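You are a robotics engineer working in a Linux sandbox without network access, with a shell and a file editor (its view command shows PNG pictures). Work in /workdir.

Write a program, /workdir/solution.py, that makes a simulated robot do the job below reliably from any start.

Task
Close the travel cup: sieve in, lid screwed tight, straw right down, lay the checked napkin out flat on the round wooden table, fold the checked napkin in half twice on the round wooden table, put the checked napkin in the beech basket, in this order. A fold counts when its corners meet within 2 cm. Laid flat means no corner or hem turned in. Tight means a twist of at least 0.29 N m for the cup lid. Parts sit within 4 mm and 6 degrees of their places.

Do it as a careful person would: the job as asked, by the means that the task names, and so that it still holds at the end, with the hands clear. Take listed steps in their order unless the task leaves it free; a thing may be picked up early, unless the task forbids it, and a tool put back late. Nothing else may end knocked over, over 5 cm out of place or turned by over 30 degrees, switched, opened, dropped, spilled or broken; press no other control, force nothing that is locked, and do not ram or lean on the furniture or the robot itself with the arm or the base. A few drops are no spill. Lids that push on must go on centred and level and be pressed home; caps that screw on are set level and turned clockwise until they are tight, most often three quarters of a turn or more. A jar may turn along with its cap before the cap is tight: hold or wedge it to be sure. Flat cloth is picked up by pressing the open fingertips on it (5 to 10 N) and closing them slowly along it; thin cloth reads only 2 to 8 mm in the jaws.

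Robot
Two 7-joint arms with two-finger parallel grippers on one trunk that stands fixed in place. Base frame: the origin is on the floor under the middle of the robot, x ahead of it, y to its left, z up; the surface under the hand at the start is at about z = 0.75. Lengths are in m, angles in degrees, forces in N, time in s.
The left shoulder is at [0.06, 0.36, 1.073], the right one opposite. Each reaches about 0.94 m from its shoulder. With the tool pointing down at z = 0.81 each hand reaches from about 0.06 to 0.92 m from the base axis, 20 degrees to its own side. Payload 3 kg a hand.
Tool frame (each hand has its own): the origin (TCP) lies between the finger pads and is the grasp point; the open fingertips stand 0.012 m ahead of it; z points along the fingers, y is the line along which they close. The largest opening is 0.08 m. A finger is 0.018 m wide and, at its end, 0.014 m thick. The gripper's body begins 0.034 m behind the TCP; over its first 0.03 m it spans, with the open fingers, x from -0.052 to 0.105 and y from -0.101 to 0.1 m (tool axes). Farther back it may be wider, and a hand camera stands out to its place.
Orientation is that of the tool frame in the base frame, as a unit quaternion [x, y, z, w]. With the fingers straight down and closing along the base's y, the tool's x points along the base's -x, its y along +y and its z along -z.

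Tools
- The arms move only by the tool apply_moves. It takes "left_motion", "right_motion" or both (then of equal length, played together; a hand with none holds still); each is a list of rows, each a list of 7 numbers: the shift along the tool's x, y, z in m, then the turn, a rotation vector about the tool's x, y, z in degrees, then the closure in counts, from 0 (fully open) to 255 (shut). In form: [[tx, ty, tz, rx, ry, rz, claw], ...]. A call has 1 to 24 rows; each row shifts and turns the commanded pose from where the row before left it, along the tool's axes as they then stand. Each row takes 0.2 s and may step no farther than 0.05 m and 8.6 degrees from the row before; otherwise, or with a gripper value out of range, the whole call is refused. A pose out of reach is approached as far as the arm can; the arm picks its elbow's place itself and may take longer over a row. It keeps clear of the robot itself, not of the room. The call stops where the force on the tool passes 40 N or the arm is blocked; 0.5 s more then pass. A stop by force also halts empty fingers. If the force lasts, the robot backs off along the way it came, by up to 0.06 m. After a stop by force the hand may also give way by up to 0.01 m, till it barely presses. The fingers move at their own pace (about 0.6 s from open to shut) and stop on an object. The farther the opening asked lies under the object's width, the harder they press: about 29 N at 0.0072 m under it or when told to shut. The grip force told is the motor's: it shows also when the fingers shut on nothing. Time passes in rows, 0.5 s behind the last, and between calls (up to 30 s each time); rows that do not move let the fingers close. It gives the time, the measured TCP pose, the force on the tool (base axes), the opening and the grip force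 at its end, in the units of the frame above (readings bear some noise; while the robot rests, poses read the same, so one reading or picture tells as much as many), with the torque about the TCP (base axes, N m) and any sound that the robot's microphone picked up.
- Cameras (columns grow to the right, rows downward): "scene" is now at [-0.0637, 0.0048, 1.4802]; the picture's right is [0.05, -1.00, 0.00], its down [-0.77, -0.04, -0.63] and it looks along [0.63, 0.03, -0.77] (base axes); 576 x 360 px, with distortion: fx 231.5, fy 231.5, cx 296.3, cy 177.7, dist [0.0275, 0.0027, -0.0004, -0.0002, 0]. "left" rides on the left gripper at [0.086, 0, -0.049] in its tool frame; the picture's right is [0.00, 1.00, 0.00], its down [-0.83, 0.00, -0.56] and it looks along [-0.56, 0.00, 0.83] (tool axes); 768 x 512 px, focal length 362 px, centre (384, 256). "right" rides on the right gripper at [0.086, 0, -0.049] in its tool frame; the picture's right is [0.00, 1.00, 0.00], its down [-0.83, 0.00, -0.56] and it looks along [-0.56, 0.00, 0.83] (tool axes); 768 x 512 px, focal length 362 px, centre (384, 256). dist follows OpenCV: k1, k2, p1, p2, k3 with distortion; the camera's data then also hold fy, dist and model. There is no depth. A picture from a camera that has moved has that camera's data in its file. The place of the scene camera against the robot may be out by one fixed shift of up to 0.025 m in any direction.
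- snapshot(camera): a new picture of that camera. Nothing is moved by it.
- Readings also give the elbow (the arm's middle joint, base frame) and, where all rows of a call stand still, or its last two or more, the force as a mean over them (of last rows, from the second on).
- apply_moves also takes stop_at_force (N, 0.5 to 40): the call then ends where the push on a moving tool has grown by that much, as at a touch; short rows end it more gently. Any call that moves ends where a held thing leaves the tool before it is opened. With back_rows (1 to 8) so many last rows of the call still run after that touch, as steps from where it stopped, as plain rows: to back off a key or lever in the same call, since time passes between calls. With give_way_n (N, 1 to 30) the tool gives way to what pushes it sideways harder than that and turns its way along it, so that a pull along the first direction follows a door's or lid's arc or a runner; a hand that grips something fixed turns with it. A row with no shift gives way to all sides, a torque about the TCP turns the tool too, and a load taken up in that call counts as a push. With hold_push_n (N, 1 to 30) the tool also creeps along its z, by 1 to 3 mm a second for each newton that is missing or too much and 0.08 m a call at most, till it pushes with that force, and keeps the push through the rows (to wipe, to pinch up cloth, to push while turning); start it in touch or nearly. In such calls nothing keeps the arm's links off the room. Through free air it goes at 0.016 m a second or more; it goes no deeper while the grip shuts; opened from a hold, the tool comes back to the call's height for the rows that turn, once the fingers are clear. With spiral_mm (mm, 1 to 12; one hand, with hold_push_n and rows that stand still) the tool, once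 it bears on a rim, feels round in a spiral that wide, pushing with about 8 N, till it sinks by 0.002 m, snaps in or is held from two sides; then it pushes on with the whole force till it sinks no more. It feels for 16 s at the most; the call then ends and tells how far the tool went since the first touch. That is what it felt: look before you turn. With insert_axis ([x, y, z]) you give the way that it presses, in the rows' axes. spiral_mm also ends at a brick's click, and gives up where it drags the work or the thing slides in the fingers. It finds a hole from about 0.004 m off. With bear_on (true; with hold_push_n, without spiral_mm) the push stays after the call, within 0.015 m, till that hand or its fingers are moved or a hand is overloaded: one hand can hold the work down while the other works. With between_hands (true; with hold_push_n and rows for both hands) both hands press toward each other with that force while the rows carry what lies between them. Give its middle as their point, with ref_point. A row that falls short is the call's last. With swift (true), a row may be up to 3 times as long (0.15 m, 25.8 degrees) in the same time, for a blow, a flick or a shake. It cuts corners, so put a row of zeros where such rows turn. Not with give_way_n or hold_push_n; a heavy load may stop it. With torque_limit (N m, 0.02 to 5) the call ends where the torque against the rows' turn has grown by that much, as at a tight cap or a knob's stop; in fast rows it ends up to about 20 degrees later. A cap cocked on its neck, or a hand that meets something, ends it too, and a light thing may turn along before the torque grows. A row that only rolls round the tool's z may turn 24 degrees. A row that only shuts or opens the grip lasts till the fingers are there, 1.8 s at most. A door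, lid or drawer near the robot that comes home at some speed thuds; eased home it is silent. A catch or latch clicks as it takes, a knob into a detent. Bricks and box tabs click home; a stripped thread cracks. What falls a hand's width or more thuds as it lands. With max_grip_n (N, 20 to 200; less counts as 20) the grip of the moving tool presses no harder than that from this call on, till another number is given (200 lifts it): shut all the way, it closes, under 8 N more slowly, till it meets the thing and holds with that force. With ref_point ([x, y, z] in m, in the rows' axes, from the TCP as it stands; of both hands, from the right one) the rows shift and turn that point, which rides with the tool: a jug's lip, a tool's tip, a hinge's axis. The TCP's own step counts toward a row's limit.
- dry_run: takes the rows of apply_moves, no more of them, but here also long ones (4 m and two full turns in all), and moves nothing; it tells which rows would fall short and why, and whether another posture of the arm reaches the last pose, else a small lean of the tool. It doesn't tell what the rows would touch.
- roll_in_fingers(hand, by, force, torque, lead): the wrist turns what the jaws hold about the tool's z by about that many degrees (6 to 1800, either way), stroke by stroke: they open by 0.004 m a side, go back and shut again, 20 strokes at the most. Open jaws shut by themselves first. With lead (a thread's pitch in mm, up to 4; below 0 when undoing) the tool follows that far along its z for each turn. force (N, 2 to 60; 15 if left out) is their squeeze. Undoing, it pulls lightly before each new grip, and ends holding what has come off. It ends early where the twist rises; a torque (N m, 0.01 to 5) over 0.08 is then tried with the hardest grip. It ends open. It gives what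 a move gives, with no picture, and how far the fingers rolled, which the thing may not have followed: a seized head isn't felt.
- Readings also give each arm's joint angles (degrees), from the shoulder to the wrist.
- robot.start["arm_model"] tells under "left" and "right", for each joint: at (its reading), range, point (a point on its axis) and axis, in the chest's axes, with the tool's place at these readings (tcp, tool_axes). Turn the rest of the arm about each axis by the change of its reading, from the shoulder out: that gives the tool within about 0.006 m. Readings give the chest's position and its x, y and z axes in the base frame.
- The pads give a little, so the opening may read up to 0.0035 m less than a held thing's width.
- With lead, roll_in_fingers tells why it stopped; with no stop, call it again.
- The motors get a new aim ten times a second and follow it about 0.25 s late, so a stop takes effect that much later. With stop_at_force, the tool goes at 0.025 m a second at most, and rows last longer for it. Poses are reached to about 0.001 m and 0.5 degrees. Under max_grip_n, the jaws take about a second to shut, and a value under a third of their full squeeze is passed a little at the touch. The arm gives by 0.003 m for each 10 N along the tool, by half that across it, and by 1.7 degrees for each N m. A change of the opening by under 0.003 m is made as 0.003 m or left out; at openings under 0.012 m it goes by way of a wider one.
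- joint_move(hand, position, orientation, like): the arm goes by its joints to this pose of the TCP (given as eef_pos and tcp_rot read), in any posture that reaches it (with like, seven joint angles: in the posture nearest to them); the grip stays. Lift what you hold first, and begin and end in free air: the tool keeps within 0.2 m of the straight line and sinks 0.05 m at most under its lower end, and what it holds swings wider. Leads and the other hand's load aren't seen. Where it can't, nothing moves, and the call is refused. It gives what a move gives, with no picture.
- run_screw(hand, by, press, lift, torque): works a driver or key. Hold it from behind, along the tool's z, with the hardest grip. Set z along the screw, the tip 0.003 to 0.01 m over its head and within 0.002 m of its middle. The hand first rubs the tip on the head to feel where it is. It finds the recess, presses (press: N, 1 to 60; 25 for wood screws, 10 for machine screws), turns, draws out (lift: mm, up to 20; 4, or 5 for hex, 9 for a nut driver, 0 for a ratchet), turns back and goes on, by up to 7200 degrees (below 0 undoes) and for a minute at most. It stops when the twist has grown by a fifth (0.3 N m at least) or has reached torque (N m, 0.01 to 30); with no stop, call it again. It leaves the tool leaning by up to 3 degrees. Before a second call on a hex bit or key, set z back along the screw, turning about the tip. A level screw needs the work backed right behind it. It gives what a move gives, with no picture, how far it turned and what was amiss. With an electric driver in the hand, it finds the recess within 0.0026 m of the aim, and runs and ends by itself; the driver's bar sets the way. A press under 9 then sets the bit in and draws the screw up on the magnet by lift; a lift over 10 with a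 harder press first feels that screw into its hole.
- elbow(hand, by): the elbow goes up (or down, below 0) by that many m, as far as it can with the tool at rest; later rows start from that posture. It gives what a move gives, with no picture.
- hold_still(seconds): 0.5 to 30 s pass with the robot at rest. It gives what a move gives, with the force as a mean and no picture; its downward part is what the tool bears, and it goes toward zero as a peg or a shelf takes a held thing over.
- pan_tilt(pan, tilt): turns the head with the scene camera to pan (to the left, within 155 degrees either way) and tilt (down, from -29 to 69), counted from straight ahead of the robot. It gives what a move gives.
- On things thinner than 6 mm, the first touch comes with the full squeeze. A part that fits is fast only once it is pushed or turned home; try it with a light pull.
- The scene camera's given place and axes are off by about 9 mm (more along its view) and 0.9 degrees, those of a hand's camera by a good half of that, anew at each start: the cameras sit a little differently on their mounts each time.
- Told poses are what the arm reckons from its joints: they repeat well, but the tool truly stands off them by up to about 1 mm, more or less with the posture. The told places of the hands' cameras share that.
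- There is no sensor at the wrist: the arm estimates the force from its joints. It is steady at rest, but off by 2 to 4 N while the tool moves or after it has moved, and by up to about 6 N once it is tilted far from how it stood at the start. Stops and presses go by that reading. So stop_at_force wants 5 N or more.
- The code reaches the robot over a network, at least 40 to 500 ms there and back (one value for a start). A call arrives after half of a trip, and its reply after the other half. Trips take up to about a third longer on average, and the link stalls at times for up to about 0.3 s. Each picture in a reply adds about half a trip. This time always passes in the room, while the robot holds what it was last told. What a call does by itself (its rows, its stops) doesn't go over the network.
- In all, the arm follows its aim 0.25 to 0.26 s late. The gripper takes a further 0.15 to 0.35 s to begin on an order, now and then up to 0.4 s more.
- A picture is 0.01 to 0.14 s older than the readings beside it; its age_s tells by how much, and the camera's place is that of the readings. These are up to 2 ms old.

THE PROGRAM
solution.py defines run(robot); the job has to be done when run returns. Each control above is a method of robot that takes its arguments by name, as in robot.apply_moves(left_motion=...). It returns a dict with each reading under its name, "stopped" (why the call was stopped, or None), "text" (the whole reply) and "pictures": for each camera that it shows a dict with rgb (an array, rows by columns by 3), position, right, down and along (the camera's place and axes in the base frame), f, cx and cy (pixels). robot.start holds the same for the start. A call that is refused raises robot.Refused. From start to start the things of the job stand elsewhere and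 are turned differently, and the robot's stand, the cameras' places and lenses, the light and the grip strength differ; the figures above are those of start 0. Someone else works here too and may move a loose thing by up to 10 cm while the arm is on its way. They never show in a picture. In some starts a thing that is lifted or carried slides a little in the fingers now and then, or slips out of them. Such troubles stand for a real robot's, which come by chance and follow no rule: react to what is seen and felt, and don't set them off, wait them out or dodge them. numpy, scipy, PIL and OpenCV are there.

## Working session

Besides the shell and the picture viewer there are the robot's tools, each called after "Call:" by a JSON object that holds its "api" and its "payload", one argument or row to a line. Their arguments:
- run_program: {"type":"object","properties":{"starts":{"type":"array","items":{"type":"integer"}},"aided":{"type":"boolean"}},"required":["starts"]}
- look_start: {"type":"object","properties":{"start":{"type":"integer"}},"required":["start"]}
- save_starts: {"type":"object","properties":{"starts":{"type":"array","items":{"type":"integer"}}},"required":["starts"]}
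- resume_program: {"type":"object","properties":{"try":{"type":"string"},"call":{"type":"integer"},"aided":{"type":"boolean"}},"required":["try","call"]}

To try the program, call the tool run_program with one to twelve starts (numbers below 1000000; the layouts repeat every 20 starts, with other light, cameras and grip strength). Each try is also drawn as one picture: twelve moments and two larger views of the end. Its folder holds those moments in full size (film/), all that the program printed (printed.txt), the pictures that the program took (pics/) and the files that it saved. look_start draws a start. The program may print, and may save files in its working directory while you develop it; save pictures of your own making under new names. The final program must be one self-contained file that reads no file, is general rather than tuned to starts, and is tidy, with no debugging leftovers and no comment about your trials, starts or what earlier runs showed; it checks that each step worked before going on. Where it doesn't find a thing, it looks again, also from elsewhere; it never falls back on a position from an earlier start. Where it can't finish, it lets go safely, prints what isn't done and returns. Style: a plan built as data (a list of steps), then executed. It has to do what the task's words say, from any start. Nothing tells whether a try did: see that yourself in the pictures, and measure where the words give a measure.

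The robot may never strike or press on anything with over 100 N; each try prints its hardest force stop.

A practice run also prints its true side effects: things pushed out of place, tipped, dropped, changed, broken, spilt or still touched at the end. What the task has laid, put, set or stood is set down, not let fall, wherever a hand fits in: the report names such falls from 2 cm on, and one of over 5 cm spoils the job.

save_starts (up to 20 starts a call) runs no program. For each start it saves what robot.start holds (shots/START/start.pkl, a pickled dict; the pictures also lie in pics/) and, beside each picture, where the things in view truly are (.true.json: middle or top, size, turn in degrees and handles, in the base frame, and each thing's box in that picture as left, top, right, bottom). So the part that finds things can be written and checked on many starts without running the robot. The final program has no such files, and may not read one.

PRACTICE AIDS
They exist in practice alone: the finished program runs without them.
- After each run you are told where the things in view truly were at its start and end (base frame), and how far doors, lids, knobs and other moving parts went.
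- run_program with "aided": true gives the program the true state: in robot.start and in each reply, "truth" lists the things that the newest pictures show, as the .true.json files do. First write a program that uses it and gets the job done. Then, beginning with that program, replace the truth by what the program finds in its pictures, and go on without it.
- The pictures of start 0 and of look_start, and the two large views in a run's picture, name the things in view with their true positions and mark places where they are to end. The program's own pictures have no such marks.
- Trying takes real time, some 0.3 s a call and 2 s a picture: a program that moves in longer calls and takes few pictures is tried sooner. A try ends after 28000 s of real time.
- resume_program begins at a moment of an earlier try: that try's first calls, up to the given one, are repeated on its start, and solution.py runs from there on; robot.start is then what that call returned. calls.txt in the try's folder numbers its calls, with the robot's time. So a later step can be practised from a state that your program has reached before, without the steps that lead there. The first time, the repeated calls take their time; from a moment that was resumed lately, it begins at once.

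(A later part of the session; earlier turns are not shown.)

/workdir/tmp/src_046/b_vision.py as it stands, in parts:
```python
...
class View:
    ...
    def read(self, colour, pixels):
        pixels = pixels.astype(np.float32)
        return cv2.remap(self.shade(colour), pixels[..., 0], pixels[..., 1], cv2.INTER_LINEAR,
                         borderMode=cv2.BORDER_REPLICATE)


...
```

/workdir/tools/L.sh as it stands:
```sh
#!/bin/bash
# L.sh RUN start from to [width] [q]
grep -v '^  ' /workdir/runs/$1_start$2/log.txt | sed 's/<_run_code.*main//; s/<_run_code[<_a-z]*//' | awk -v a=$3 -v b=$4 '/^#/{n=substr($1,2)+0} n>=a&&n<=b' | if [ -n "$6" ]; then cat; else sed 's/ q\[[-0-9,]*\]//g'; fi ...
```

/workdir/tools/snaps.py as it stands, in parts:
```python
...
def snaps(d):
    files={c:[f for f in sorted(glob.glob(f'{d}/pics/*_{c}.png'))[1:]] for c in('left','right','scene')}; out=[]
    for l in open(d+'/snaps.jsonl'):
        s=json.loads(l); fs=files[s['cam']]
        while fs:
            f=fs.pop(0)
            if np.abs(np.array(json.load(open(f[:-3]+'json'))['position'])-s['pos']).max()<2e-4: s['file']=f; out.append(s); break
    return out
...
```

```bash
cd /workdir && tools/L.sh 047 302 77 113 230; cat src/g_cup.py
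```

```text
#77 t154 hold_cup<screw_lid l[613,-139,818] F[1,3,-2] T-0.51 w0.0519 g38 
#78 PIC right hold_cup<screw_lid cup[612,-138,814] sieve[613,-139,869] straw[711,-56,849] lid[612,-138,886]
#79 t156 screw_lid r[612,-140,960] F[1,-1,0] T-0.15 w0.08 g0 
#80 t158 screw_lid r[613,-139,891] F[0,0,-1] T0.05 w0.08 g0 
#81 t160 screw_lid r[613,-138,891] F[0,2,1] T-0.15 w0.0602 g38 
#82 t168 screw_lid r[613,-138,890] F[0,2,-1] T0.1 w0.0602 g38 
#83 t170 screw_lid r[613,-138,891] F[0,0,0] T0.01 w0.08 g0 
#84 t172 screw_lid r[612,-138,891] F[1,0,0] T0.03 w0.08 g0 
#85 t174 screw_lid r[613,-138,891] F[1,0,0] T0.04 w0.08 g0 
#86 t176 screw_lid r[612,-138,891] F[1,0,0] T0.1 w0.06 g38 
#87 t180 screw_lid r[612,-138,890] F[0,-1,-2] T0.09 w0.06 g39 
#88 t182 screw_lid r[613,-138,890] F[0,-1,-1] T0.01 w0.0799 g0 
#89 t184 screw_lid r[613,-139,891] F[1,-1,0] T-0.14 w0.0799 g0 
#90 t185 screw_lid r[613,-139,891] F[1,-1,0] T-0.14 w0.0799 g0 
#91 t187 screw_lid r[613,-138,891] F[0,0,2] T0.03 w0.0602 g38 
#92 t192 screw_lid r[613,-138,890] F[1,2,-2] T-0.03 w0.0602 g38 
#93 t194 screw_lid r[613,-138,890] F[2,0,-2] T-0.13 w0.08 g0 
#94 t196 screw_lid r[613,-138,891] F[-1,2,-2] T-0.07 w0.08 g0 
#95 t197 screw_lid r[613,-138,891] F[-1,2,-2] T-0.1 w0.08 g0 
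#96 t199 screw_lid r[613,-138,891] F[-1,3,-2] T-0.06 w0.0602 g38 
#97 t204 screw_lid r[613,-138,890] F[0,1,0] T-0.14 w0.0602 g38 
#98 t206 screw_lid r[613,-139,890] F[0,0,0] T-0.09 w0.08 g0 
#99 t208 screw_lid r[613,-139,891] F[1,-1,-2] T-0.07 w0.08 g0 
#100 t209 screw_lid r[613,-139,889] F[1,-2,-1] T0.04 w0.08 g0 
#101 t211 screw_lid r[613,-138,889] F[1,-1,-1] T0.15 w0.06 g38 
#102 t214 screw_lid r[613,-138,889] F[1,1,0] T-0.28 w0.06 g38 stopped in row 8 (right hand): the torque grew by the amount asked
#103 t215 tighten<screw_lid r[613,-138,889] F[2,0,-1] T-0.06 w0.06 g38 
#104 t217 tighten<screw_lid r[613,-138,889] F[2,-1,-1] T0.11 w0.06 g38 
#105 t218 tighten<screw_lid r[613,-138,889] F[2,-1,-1] T0.28 w0.06 g38 
#106 t220 tighten<screw_lid r[613,-138,889] F[3,-1,-1] T0.45 w0.06 g38 
#107 t222 screw_lid r[613,-138,889] F[1,0,-2] T-0.04 w0.0799 g0 
#108 t223 screw_lid r[612,-139,980] F[2,1,-2] T0.04 w0.0799 g0 
#109 t224 leave_cup<screw_lid l[613,-139,818] F[1,2,0] T-0.28 w0.0798 g0 
#110 t226 leave_cup<screw_lid l[534,-126,818] F[1,3,0] T-0.16 w0.0798 g0 
#111 t228 leave_cup<screw_lid l[476,-115,936] F[2,1,-1] T-0.33 w0.0798 g0 
#112 PIC right is_lid_tight cup[569,-117,814] sieve[569,-117,869] straw[696,-57,849] lid[569,-117,883]
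SAY twist 0.66
STEP put the straw right down 112
#113 t233 travel<hover<pick r[713,-57,984] F[0,0,-1] T-0.1 w0.0399 g0 

# ---------------------------------------------------------------- the cup's steps

# How far under its top a part is gripped, the opening before and the width after, the force, and the azimuth liked.
Grip = namedtuple("Grip", "depth opening width force azimuth")
GRIPS = {"sieve": Grip(-0.003, 0.07, 0.045, 20, 320), "lid": Grip(0.005, OPEN, 0.060, 200, 335),
         "straw": Grip(0.019, 0.04, 0.0074, 20, 270)}
SEATED = {"sieve": TRAY_FLOOR + 0.135, "lid": TRAY_FLOOR + 0.142, "straw": TRAY_FLOOR + 0.194}
CUP_WIDTH, CUP_WAIST, THREAD_PITCH = 0.052, TRAY_FLOOR + 0.064, 0.004
TIGHT = 0.5  # N m; what the task asks and the readings' error on top


class CupWork:
    """Puts the cup together with the right hand; the left one holds it against the turning and watches the straw."""

    def __init__(self, arms, scene):
        self.arms, self.scene = arms, scene
        self.held, self.taken_from, self.side, self.twist = None, None, None, 0.0
        self.cup_home, self.doubted = None, np.zeros(3)

    # -- picking up

    def room(self, name, grasp):
        """How near the hand comes to the other things on its way down to a grasp."""
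        obstacles = self.scene.obstacles(name, *(["block"] if name == "straw" else []))
        return min(clearance(obstacles, dict(grasp, to=grasp["to"] + z * UP)) for z in np.arange(0, 0.2, 0.025))

    def grasp(self, name):
        """The waypoint for gripping a part that keeps the hand clearest of the other things.

        The hand leans only about the line along which it closes, so that the part stays upright.
        """
        grip, grasps = GRIPS[name], []
        place = self.scene.place(name) - grip.depth * UP
        for lean, azimuth in itertools.product((0, -12, 12), range(105, 380, 5)):
            pose = reaching("right", place + 0.05 * UP, azimuth, unit(azimuth), 0.004, lean * unit(azimuth))
            if length(pose["lean"]) < 30 and spare_reach("right", pose) >= 0.004:
                grasps.append(dict(pose, to=place, jaws=grip.opening))
        if not grasps:
            raise Failed(f"the {name} is out of reach")
        return max(grasps, key=lambda grasp: min(self.room(name, grasp), 0.008) - 2e-4 * length(grasp["lean"])
                   - 1e-5 * abs(grasp["azimuth"] - grip.azimuth))

    def search(self, name):
        """Look for a part from farther off and from other sides."""
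        for distance, azimuth, lean in ((0.30, 190, 0), (0.34, 280, 0), (0.45, 160, 20)):
            view = self.scene.view_from("right", looking_at(self.scene.place(name), distance, azimuth, lean))
            if self.scene.refind([view], name, 0.16):
                return
        raise Failed(f"the {name} is not to be seen standing")

    def hover(self, name):
        """Bring the open right hand over a thing and see just where it stands."""
        scene = self.scene
        for _ in range(4):
            before = scene.place(name)
            over = dict(to=before, azimuth=335, lean=LEVEL, jaws=OPEN) if name in scene.in_cup else self.grasp(name)
            view = scene.view_from("right", dict(over, z=max(0.96, before[2] + 0.04)))
            if not scene.refind([view], name):
                self.search(name)
            elif length(scene.place(name) - before) < 0.012:
                for other in {"sieve", "lid", scene.in_cup[-1]} - {name, *scene.in_cup[:-1]}:
                    scene.refind([view], other, needed=0.8)
                return
        raise Failed(f"the {name} does not stay in one place")

    def expect(self, name):
        """Make sure that a part still stands where it was seen, unless a doubt about that place has proved wrong."""
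        place = self.scene.place(name)
        found = find([self.scene.view("right")], name, place, 0.01, place[2])
        if found.support[0] < (0.33 if name == "lid" else 0.5) or length((found.pose[:3] - place)[:2]) > 0.006:
            doubted, self.doubted = self.doubted, place
            if length(doubted - place) > 0.004:
                raise Failed(f"the {name} has moved")

    def holds(self, name):
        return abs(self.arms.width("right") - GRIPS[name].width) < 0.003

    def pick(self, name):
        arms = self.arms
        self.hover(name)
        if self.room(name, self.grasp(name)) < 0.002 and name != "straw":
            self.make_room()
            self.hover(name)
        grasp = self.grasp(name)
        self.scene.travel("right", dict(grasp, z=self.scene.place(name)[2] + 0.025), dict(rows=2))
        self.expect(name)
        arms.go("right", grasp, dict(rows=2), stop_at_force=7)
        if name != "straw":  # its top is now out of the camera's sight
            self.expect(name)
        arms.go("right", dict(jaws=0), max_grip_n=GRIPS[name].force)
        if not self.holds(name):
            raise Failed(f"the {name} does not sit right in the jaws")
        self.held, self.taken_from = name, grasp
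        self.carry(dict(by=0.045 * UP), step=0.015)

    def carry(self, *way, **options):
        self.arms.go("right", *way, dict(rows=2), **options)
        if not self.holds(self.held):
            raise Failed(f"the {self.held} has slipped out")

    def lower(self, z, force=7):
        """Lower the right hand gently toward a height; returns whether it touched on the way."""
        stop = self.arms.feel({"right": [dict(z=z)]}, step=0.01, stop_at_force=force)
        if not self.holds(self.held):
            raise Failed(f"the {self.held} has slipped out")
        return bool(stop)

    def release(self):
        self.arms.go("right", dict(jaws=GRIPS[self.held].opening))
        self.held = None
        self.arms.go("right", dict(z=max(0.97, self.arms.aim["right"][2] + 0.06)), dict(rows=2))

    # -- the sieve and the lid

    def seat(self, name):
        """Set a part on top of the cup."""
        arms, scene, base = self.arms, self.scene, self.scene.in_cup[-1]
        self.pick(name)
        aside = -0.06 * unit(self.taken_from["azimuth"])
        height, touches = 1.0, 0
        for _ in range(10):
            self.carry(dict(z=height), dict(to=at(scene.place(base) + aside, height)))
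            view = scene.view("right")
            part, support = trace([view], name, arms.place("right") + GRIPS[name].depth * UP, 1.5)
            if support[0] < 0.5 or not scene.refind([view], base, 0.15):
                height = 1.1 if height < 1.05 else 1.02
                continue
            if length(part[3:5]) > 3.5:
                self.carry(dict(lean=arms.aim["right"][4:6] + (part[4], -part[3])))
                continue
            hang = arms.place("right") - part[:3] + 0.001 * np.sqrt(touches) * unit(137 * touches)
            seat, height, touches = at(scene.place(base), SEATED[name]) + hang, 1.0, touches + 1
            self.carry(dict(to=seat + 0.06 * UP), dict(to=seat + 0.036 * UP))
            if self.lower(seat[2] - 0.012) and arms.place("right")[2] < seat[2] + 0.007:
                scene.poses[name][:3] = seat - hang
                return self.release()
        raise Failed(f"the {name} does not go onto the cup")

    def is_seated(self, name):
        scene = self.scene
        if not scene.refind([view := scene.view("right")], name):
            return False
        found = trace([view], name, scene.place(name), 1.5)
        if length(found.pose[3:5]) > 5 or length((found.pose[:3] - scene.place("cup"))[:2]) > 0.008:
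            return False
        scene.in_cup.append(name)
        return True

    def from_side(self, back, z):
        """The waypoint of the left hand, lying level and facing the cup, that far back from it."""
        return dict(to=at(self.scene.place("cup") - back * unit(self.side), z), azimuth=self.side,
                    lean=90 * unit(self.side))

    def side_door(self):
        """The waypoint by which the left hand gets into and out of lying level."""
        return dict(to=at(self.scene.place("cup") + (-0.14, 0.26, 0), 1.0), azimuth=60, lean=85 * unit(60), jaws=OPEN)

    def hold_cup(self, z):
        """Take the cup from the side with the left hand, while the right one watches it from above."""
        arms, top = self.arms, self.scene.in_cup[-1]
        self.hover(top)
        obstacles, entering, room = self.scene.obstacles("tray", *self.scene.in_cup), self.side is None, {}
        for self.side in (-10, -25, -40, -55):
            room[self.side] = min(0.01, *(clearance(obstacles, self.from_side(back, z)) for back in (0, 0.04, 0.08)))
        self.side = max(room, key=room.get)
        arms.go("right", dict(to=at(self.scene.place(top), 0.96), azimuth=self.side + 360))
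        arms.go("left", *[self.side_door()] * entering, self.from_side(0.15, 0.9))
        for back, options in ((0.11, {}), (0.06, {}), (0.0, dict(stop_at_force=7))):
            self.expect(top)
            arms.go("left", self.from_side(back, z), **options)
        self.expect(top)
        arms.go("left", dict(jaws=0), max_grip_n=200)
        if abs(arms.width("left") - CUP_WIDTH) > 0.004:
            raise Failed("the cup does not sit right in the jaws")
        self.scene.refind([self.scene.view("right")], top, 0.02)

    def shift_cup(self, toward=None):
        """Move the held cup a little on the tray: toward a place, or else away from the other things."""
        scene = self.scene
        shifts = circles(*((radius, 0) for radius in np.linspace(0, 0.033, 8)))
        spots = scene.place("cup") + shifts
        gaps = length((scene.obstacles("tray", *scene.in_cup) - spots[:, None])[..., :2]).min(1)
        worth = gaps if toward is None else 2 * np.minimum(gaps, 0.04) - length(spots - toward)
        shift = shifts[np.argmax(worth - 10 * np.maximum(scene.outside("tray", spots) + 0.034, 0))]
        self.arms.go("left", dict(by=0.003 * UP), dict(by=shift), dict(by=-0.003 * UP), dict(rows=2), step=0.008)
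        scene.note("cup", scene.poses["cup"] + np.r_[shift, 0, 0, 0])

    def make_room(self):
        """Move the cup out of the way till its lid is on."""
        self.hold_cup(CUP_WAIST + 0.012)
        self.cup_home = self.scene.place("cup") if self.cup_home is None else self.cup_home
        self.shift_cup()
        self.leave_cup()
        self.park_left()

    def leave_cup(self):
        """Open the left hand and draw it back to where it sees the lid's spout."""
        if self.side is not None and self.arms.place("left")[2] < 0.88:
            self.arms.go("left", dict(jaws=OPEN))
            self.arms.go("left", dict(by=-0.08 * unit(self.side)), step=0.012)
            self.arms.go("left", dict(by=-0.06 * unit(self.side), z=0.935))

    def park_left(self):
        if self.side is not None:
            self.arms.go("left", dict(self.side_door(), z=1.02), PARK["left"])
            self.side = None

    def tighten(self):
        """Turn on by small steps and take the twist from both hands at rest; returns whether it is enough."""
        for _ in range(7):
            self.arms.feel({"right": [dict(turn=-0.7), dict(rows=3)]})
            self.twist = abs(self.arms.state["right_ft_torque"][2] - self.arms.state["left_ft_torque"][2]) / 2
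            if self.twist >= TIGHT:
                return True
        return False

    def screw_lid(self):
        arms, stroke, self.twist = self.arms, 60, 0.0
        self.hold_cup(CUP_WAIST)
        place, drop = self.scene.place("lid") - GRIPS["lid"].depth * UP, THREAD_PITCH * stroke / 360 * UP
        for turned in range(10):
            arms.go("right", dict(azimuth=self.side + 390, lean=LEVEL, jaws=OPEN))
            arms.go("right", dict(to=place - min(turned, 4) * drop))
            arms.go("right", dict(jaws=0), max_grip_n=200)
            stop = arms.feel({"right": [dict(turn=-stroke, by=-drop)]}, turn=3, torque_limit=0.4)
            tight = stop and self.tighten()
            arms.go("right", dict(jaws=OPEN))
            if tight:
                break
        arms.go("right", dict(z=0.98))
        if self.cup_home is not None:
            self.shift_cup(self.cup_home)
        self.leave_cup()
        self.scene.poses["lid"][2] = SEATED["lid"] - 0.003

    def is_lid_tight(self):
        return self.twist >= TIGHT and self.scene.refind([self.scene.view("right")], "lid")

    # -- the straw

    def straw_tip(self, near):
        """Where the held straw's tip is, if both cameras show it; each is set right by how it sees the lid."""
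        scene, views = self.scene, {hand: self.scene.view(hand) for hand in HANDS}
        before = scene.place("lid")
        if not scene.refind([views["right"]], "lid"):
            raise Failed("the cup is not to be seen")
        if length(scene.place("lid") - before) > 0.012:
            return None
        for view in views.values():
            view.position = view.position + scene.place("lid") - trace([view], "lid", scene.place("lid")).pose[:3]
        views["left"].shades[orange] = views["left"].shade(standout)  # from the side, a glint can take its colour away
        places = np.vstack([grid(near + z * UP, 0.03, 0.0015) for z in np.arange(-0.014, 0.009, 0.002)])
        tip = straw_end(views.values(), places, normed(self.arms.place("right") - places))
        found = fit(views.values(), SHAPES["straw tip"], np.r_[tip, 0, 0, 0], [0.003, 0.003, 0.003, 1, 1, 0])
        return found.pose[:3] if found.support.min() >= 0.5 else None

    def aim_straw(self, hang, gap):
        """Bring the straw upright with its tip that far over the spout; returns the way from the tip to the hand."""
        arms, tip = self.arms, None
        for looks in range(8):
            spout = self.scene.place("lid") + (LID_HEIGHT - LID_SKIRT) * UP
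            if tip is None:
                arms.move({"left": [self.from_side(0.14 + 0.015 * (looks % 2), 0.935 - 0.015 * (looks % 3)), dict(rows=2)],
                           "right": [dict(to=spout + gap * UP + hang), dict(rows=2)]})
            tip = self.straw_tip(arms.place("right") - hang)
            if tip is None:
                continue
            hang, miss = arms.place("right") - tip, at(self.scene.place("lid"), spout[2] + gap) - tip
            if length(hang[:2]) > 0.007:
                self.carry(dict(lean=arms.aim["right"][4:6] + np.degrees(hang[:2] / hang[2]), by=miss - at(hang)))
                hang = length(hang) * UP
            elif length(miss[:2]) > 0.0007 + 0.00015 * looks:
                self.carry(dict(by=miss))
            else:
                return hang
        raise Failed("the straw cannot be brought over the spout")

    def insert_straw(self):
        arms, scene, gap = self.arms, self.scene, 0.024
        self.pick("straw")
        hang, away = (STRAW_LENGTH - GRIPS["straw"].depth) * UP, at(scene.place("straw") - scene.place("lid"))
        spout = scene.place("lid")[2] + LID_HEIGHT - LID_SKIRT
        self.carry(dict(to=at(scene.place("lid") + 0.07 * normed(away), spout + gap) + hang), step=0.025)
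        for _ in range(4):
            hang = self.aim_straw(hang, gap)
            bottom = SEATED["straw"] - STRAW_LENGTH + hang[2]
            if not self.lower(spout - 0.012 + hang[2], 5):
                self.expect("lid")
                if self.lower(bottom - 0.012, 8) and arms.place("right")[2] < bottom + 0.006:
                    scene.poses["straw"][:3] = at(scene.place("lid"), SEATED["straw"])
                    return self.release()
            self.carry(dict(z=spout + gap + hang[2]), step=0.015)
        raise Failed("the straw does not go down")

    def is_straw_down(self):
        found = find([self.scene.view("right")], "straw", self.scene.place("lid"), 0.03, SEATED["straw"])
        if found.support[0] < 0.6 or length((found.pose[:3] - self.scene.place("lid"))[:2]) > 0.005:
            return False
        self.scene.in_cup.append("straw")
        self.park_left()
        return True

    def let_go(self):
        """Put a held part back where it came from and clear the hands."""
        arms, high = self.arms, 1.1 if self.held == "straw" else 1.0
        if self.held and self.holds(self.held):
            home = dict(self.taken_from, jaws=0)
            arms.go("right", dict(z=high), dict(home, to=at(home["to"], high)), dict(home, by=0.05 * UP))
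            arms.feel({"right": [dict(home, by=-0.003 * UP)]}, stop_at_force=7)
        self.held = None
        arms.feel({"right": [dict(jaws=OPEN), dict(rows=3), dict(z=max(arms.aim["right"][2], 0.98))]})
        self.leave_cup()
```

```bash
cd /workdir && ls runs/047_start302/ runs/047_start302/film; sed -n 105,113p runs/047_start302/calls.txt | cut -c1-200; tools/L.sh 047 300 223 256 240
```

```text
runs/047_start302/:
calls.txt
film
film.png
log.txt
pics
printed.txt
snaps.jsonl
solution.py
state_basket_259.pkl
state_find_0.pkl
state_first_199.pkl
state_flat_136.pkl
state_lid_45.pkl
state_once_176.pkl
state_second_255.pkl
state_sieve_30.pkl
state_stowed_283.pkl
state_straw_112.pkl
state_tight_64.pkl
state_twice_203.pkl

runs/047_start302/film:
00_0s.png
01_21s.png
02_56s.png
03_89s.png
04_115s.png
05_148s.png
06_204s.png
07_257s.png
08_320s.png
09_398s.png
10_528s.png
11_647s.png
105 218.4 s apply_moves
106 220.0 s apply_moves
107 221.5 s apply_moves
108 222.9 s apply_moves
109 224.3 s apply_moves
110 226.5 s apply_moves
111 228.1 s apply_moves
112 228.4 s snapshot
113 232.8 s apply_moves
#223 PIC right look<strip_hems<strip_corners_meet [[540,-207,751],[537,-540,752],[533,-547,752],[533,-211,751]] 0.51 0.766
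HEMS [0,1] 0.96
HEMS [0,7] 0.94
SAY F1 [[-7,-4],[-4,-7]]
SIDES [170,340,169,335] 50
STEP fold the napkin twice 223
#224 t432 travel<land<slide r[466,-376,860] F[0,1,-2] T0.09 w0.0795 g0 
#225 t434 travel<land<slide r[459,-375,834] F[0,1,-1] T0.18 w0.0795 g0 
#226 t435 land<slide<glide r[459,-375,766] F[0,2,0] T0.05 w0.0795 g0 
#227 t436 land<slide<glide r[460,-375,764] F[0,3,4] T0.1 w0.0795 g0 
#228 t442 slide<glide<turn_strip r[582,-352,764] F[-2,0,7] T0.14 w0.0795 g0 
#229 t443 slide<glide<turn_strip r[598,-349,764] F[-2,2,7] T0.1 w0.0795 g0 
#230 t444 slide<glide<turn_strip r[597,-348,818] F[0,2,-3] T0.06 w0.0795 g0 
#231 t449 travel<look<fold_twice r[605,-366,1090] F[-1,2,-3] T0.15 w0.0795 g0 
#232 PIC right look<fold_twice [[766,-427,751],[436,-434,751],[429,-430,752],[762,-420,751]] 0.49 0.766
#233 t453 travel<set_elbow<take_end r[470,-460,1000] F[-1,2,-2] T0.11 w0.0795 g0 
#234 t458 swing<set_elbow<take_end r[470,-460,1000] F[1,2,-4] T0.07 w0.0795 g0 
#235 t460 travel<land<take_up r[465,-420,835] F[1,2,-1] T0.19 w0.0795 g0 
#236 t463 travel<land<take_up l[459,-280,836] F[-1,2,0] T0.12 w0.0799 g0 
#237 t464 land<take_up<scoop l[459,-280,768] F[0,0,0] T0.14 w0.0799 g0 r[465,-420,767] F[0,1,-3] T0.14 w0.0795 g0 
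#238 t466 land<take_up<scoop l[460,-280,763] F[-3,3,9] T0.06 w0.0799 g0 r[465,-420,763] F[-2,0,8] T0.22 w0.0795 g0 
#239 t470 take_up<scoop<take_end l[496,-283,764] F[-4,-2,21] T0.09 w0.005 g17 r[502,-418,764] F[-3,2,19] T0.09 w0.0056 g17 
#240 t471 take_up<scoop<take_end l[496,-279,770] F[0,0,-1] T0.08 w0.0033 g28 r[502,-419,775] F[-1,2,-4] T-0.03 w0.0033 g28 
#241 t476 take_end<fold_twice l[329,-283,778] F[0,0,0] T0.02 w0.0033 g29 r[334,-423,777] F[0,4,-1] T0.07 w0.003 g28 
#242 PIC left gathered<gathered<carry_over [[600,-429,751],[332,-429,766],[333,-423,773],[598,-423,751]] 0.41 0.801
SAY l [69]
#243 PIC right gathered<gathered<carry_over [[600,-429,751],[332,-429,766],[333,-423,773],[598,-423,751]] 0.41 0.801
SAY r [67]
#244 t480 carry_over<carry_over<fold_twice l[496,-281,801] F[-1,-2,-1] T0.06 w0.0033 g28 r[500,-422,801] F[-1,4,-2] T0.03 w0.0033 g28 
#245 PIC right see_far_corner<see<carry_over [[600,-429,751],[500,-428,790],[500,-422,796],[598,-423,751]] 0.26 0.823
SAY d [100,-8]
SAY flap,stag [67,0] psi 0.7
#246 t482 lay_end<fold_twice l[527,-275,769] F[1,-1,0] T0.12 w0.0033 g28 r[534,-417,769] F[0,3,-2] T0.08 w0.0033 g28 
#247 t484 lay_end<fold_twice l[529,-276,765] F[-1,1,5] T0.12 w0.0033 g28 r[534,-417,767] F[-1,2,7] T0.13 w0.0033 g28 
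#248 PIC right see_far_corner<see<lay_end [[602,-429,751],[534,-423,756],[533,-417,762],[600,-423,751]] 0.25 0.787
Traceback (most recent call last):
<run_path>.Failed: the napkin is not in view

SAY Could not fold the napkin twice: the napkin is not in view
#249 t487 let_go l[528,-274,876] F[-1,1,-2] T0.21 w0.0502 g0 r[533,-418,879] F[0,1,-3] T0.07 w0.0502 g0 
#250 t490 travel<keep_left_clear<look l[399,42,1002] F[-2,1,-1] T0.01 w0.0799 g0 
#251 t492 travel<set_elbow<look r[469,-460,999] F[0,0,-2] T0.06 w0.0799 g0 
#252 t497 swing<set_elbow<look r[470,-460,1000] F[1,2,-2] T0.18 w0.0799 g0 
#253 t501 travel<look<strip_hems r[486,-351,1020] F[-2,1,-2] T0.12 w0.0799 g0 
#254 PIC right look<strip_hems<strip_corners_meet [[581,-430,751],[519,-423,763],[495,-415,767],[579,-424,751]] 0.26 0.776
HEMS [-3,-1] 0.89
HEMS [-4,10] 0.95
SAY F1 [[-2,6],[-24,8]]
SIDES [170,167,172,169] 20
STEP fold the napkin twice 254
#255 t512 travel<land<slide r[496,-348,835] F[2,1,-2] T0.1 w0.0799 g0 
#256 t513 land<slide<glide r[496,-348,766] F[-1,3,0] T0.15 w0.0799 g0 
```

View /workdir/runs/047_start302/film.png

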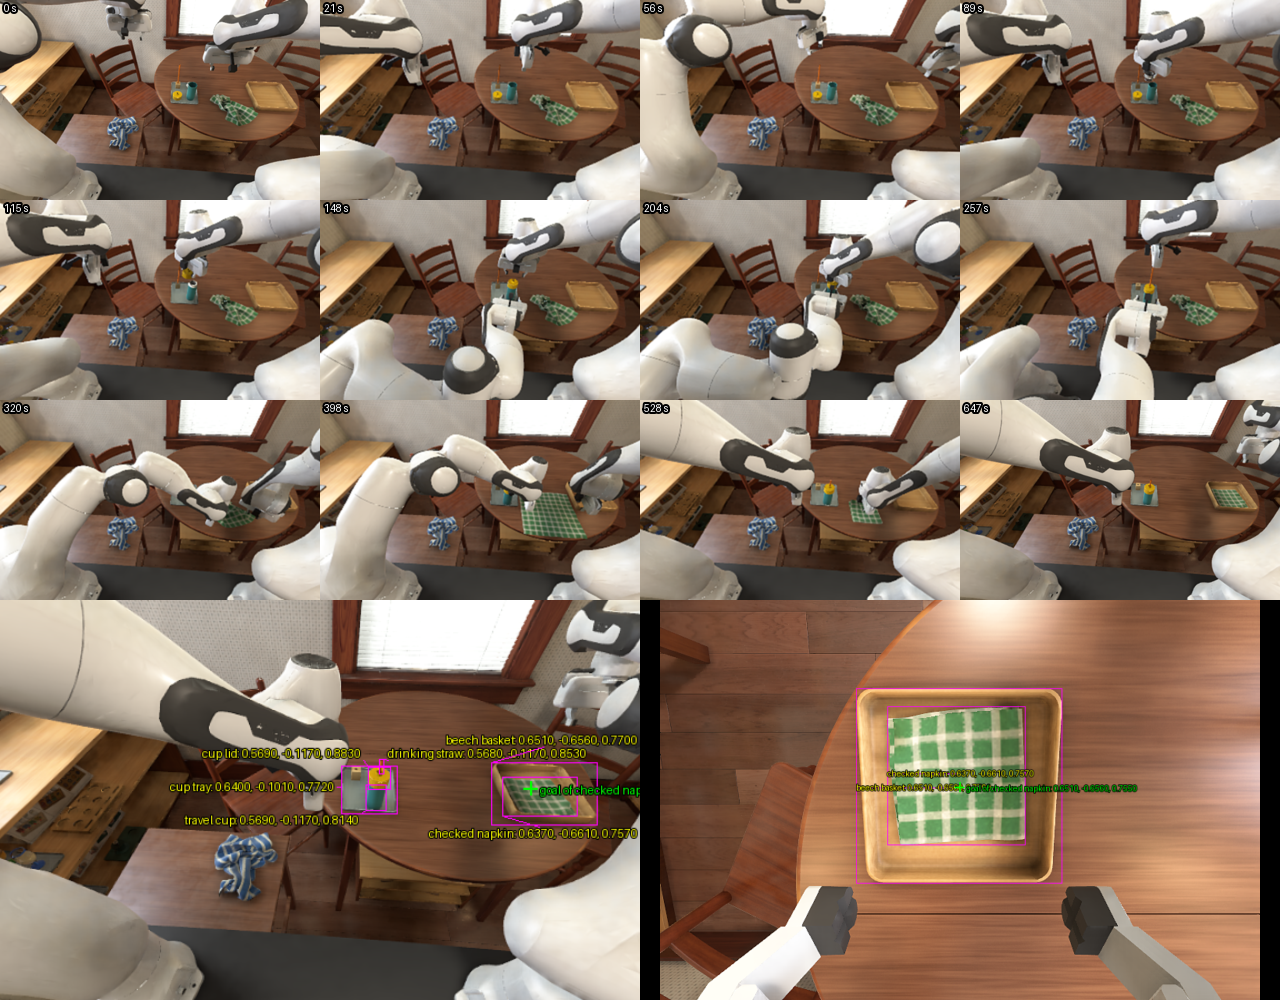

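```bash
cd /workdir && python3 - <<'E'
exec(open('/workdir/tmp/base.py').read())
ims=[]
for d,calls in(('047_start302',(78,112)),('047_start300',(245,248))):
    S=snaps('/workdir/runs/'+d)
    for s in S:
        if s['call'] in calls: ims.append(cv2.imread(s['file']))
cv2.imwrite('tmp/m.png',np.vstack([np.hstack(ims[:2]),np.hstack(ims[2:])]))
E
cat src/b_vision.py | sed -n 1,110p
```

```text
# ---------------------------------------------------------------- pictures

# The middles of the open fingers' pads in the tool's axes, and the right one's outline in pixel rows and columns.
PAD_PLACES = np.array([[-0.0005, -0.044, 0.0027], [-0.0005, 0.044, 0.0027]])
PAD_OUTLINE = np.array([[-46, -23], [-46, 20], [14, 53], [52, 23], [52, -10], [-3, -31], [-25, -32]])


class View:
    """A picture with its camera.

    `mount` is the camera's shift and turn from where it is said to be; `fingers` are convex bodies in front of it.
    """

    def __init__(self, picture, mount=np.zeros(6), fingers=()):
        self.picture, self.fingers = picture, list(fingers)
        self.rgb = np.asarray(picture["rgb"])
        self.f, self.middle = picture["f"], np.array([picture["cx"], picture["cy"]]) - 0.5
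        told = np.stack([picture["right"], picture["down"], picture["along"]], 1)
        self.position = picture["position"] + told @ mount[:3]
        self.axes = told @ Rotation.from_rotvec(mount[3:]).as_matrix()
        self.shades = {}

    def pixels(self, points):
        local = (points - self.position) @ self.axes
        return self.middle + self.f * local[..., :2] / np.maximum(local[..., 2:], 0.01)

    def rays(self, pixels):
        flat = (pixels - self.middle) / self.f
        return normed(np.concatenate([flat, np.ones_like(flat[..., :1])], -1) @ self.axes.T)

    def points(self, pixels, z):
        """Where the rays of these pixels pass the height z."""
        rays = self.rays(pixels)
        return self.position + rays * (z - self.position[2]) / np.minimum(rays[..., 2:], -0.01)

    def shows(self, pixels, others=()):
        """Which pixels lie in the picture and are hidden neither by the fingers nor by the other convex bodies."""
        clear = np.zeros(self.rgb.shape[:2], np.uint8)
        clear[3:-3, 3:-3] = 1
        for body in self.fingers + list(others):
            if ((body - self.position) @ self.axes[:, 2] > 0.01).all():
                cv2.fillConvexPoly(clear, cv2.convexHull(self.pixels(body).astype(np.int32)), 0)
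        columns, rows = np.moveaxis(np.clip(np.rint(pixels), 0, np.array(clear.shape[::-1]) - 1).astype(int), -1, 0)
        return clear[rows, columns] > 0

    def shade(self, colour):
        if colour not in self.shades:
            smooth = cv2.GaussianBlur(np.float32(self.rgb), (0, 0), 0.7)
            self.shades[colour] = colour(*np.moveaxis(smooth + 6, 2, 0))
        return self.shades[colour]

    def read(self, colour, pixels):
        pixels = pixels.astype(np.float32)
        return cv2.remap(self.shade(colour), pixels[..., 0], pixels[..., 1], cv2.INTER_LINEAR,
                         borderMode=cv2.BORDER_REPLICATE)


def dark(r, g, b):
    return -0.4 * np.log(r + g + b)


def light(r, g, b):
    return -dark(r, g, b)


def teal(r, g, b):
    return (np.minimum(g, 1.1 * b) - r - np.abs(g - b)) / (r + g + b)


def yellow(r, g, b):
    share = (2 * np.minimum(r, g) - b - np.maximum(r, g)) / (r + g + b)
    return 0.08 * np.arctan((share - 0.03) / 0.06)  # a glaring yellow counts nearly as much as a deep one


def orange(r, g, b):
    return (np.min([r - g, g - 0.6 * b, 2.5 * r - 3.5 * g], 0) - b) / (r + g + b)


def grey(r, g, b):
    return (np.minimum(b, g) - np.maximum(r, g)) / (r + g + b)


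def green(r, g, b):
    return (g - np.maximum(r, b)) / (r + g + b)


def pale(r, g, b):
    return (2 * g - r - b) / (r + g + b)


def unwooden(r, g, b):
    return 0.7 * (g - r) / (r + g + b)


def standout(*rgb):
    rgb = np.stack(rgb, -1)
    around = cv2.medianBlur(np.uint8(np.minimum(rgb, 255)), 45)
    return np.minimum(length(np.log(rgb / around)) / 3, 0.2) - 0.05


def grid(centre, reach, step):
    """A level square of points round the centre; rows run along x and columns along y."""
    marks = np.arange(-reach, reach + step / 2, step)
    return centre + np.stack(np.meshgrid(marks, marks, [0.0], indexing="ij"), -1)[:, :, 0]


def feature_tracks(views):
    """Features that several views share, as (view number, track number, pixel) arrays."""
    sift = cv2.SIFT_create(2500, contrastThreshold=0.008, edgeThreshold=20)
```

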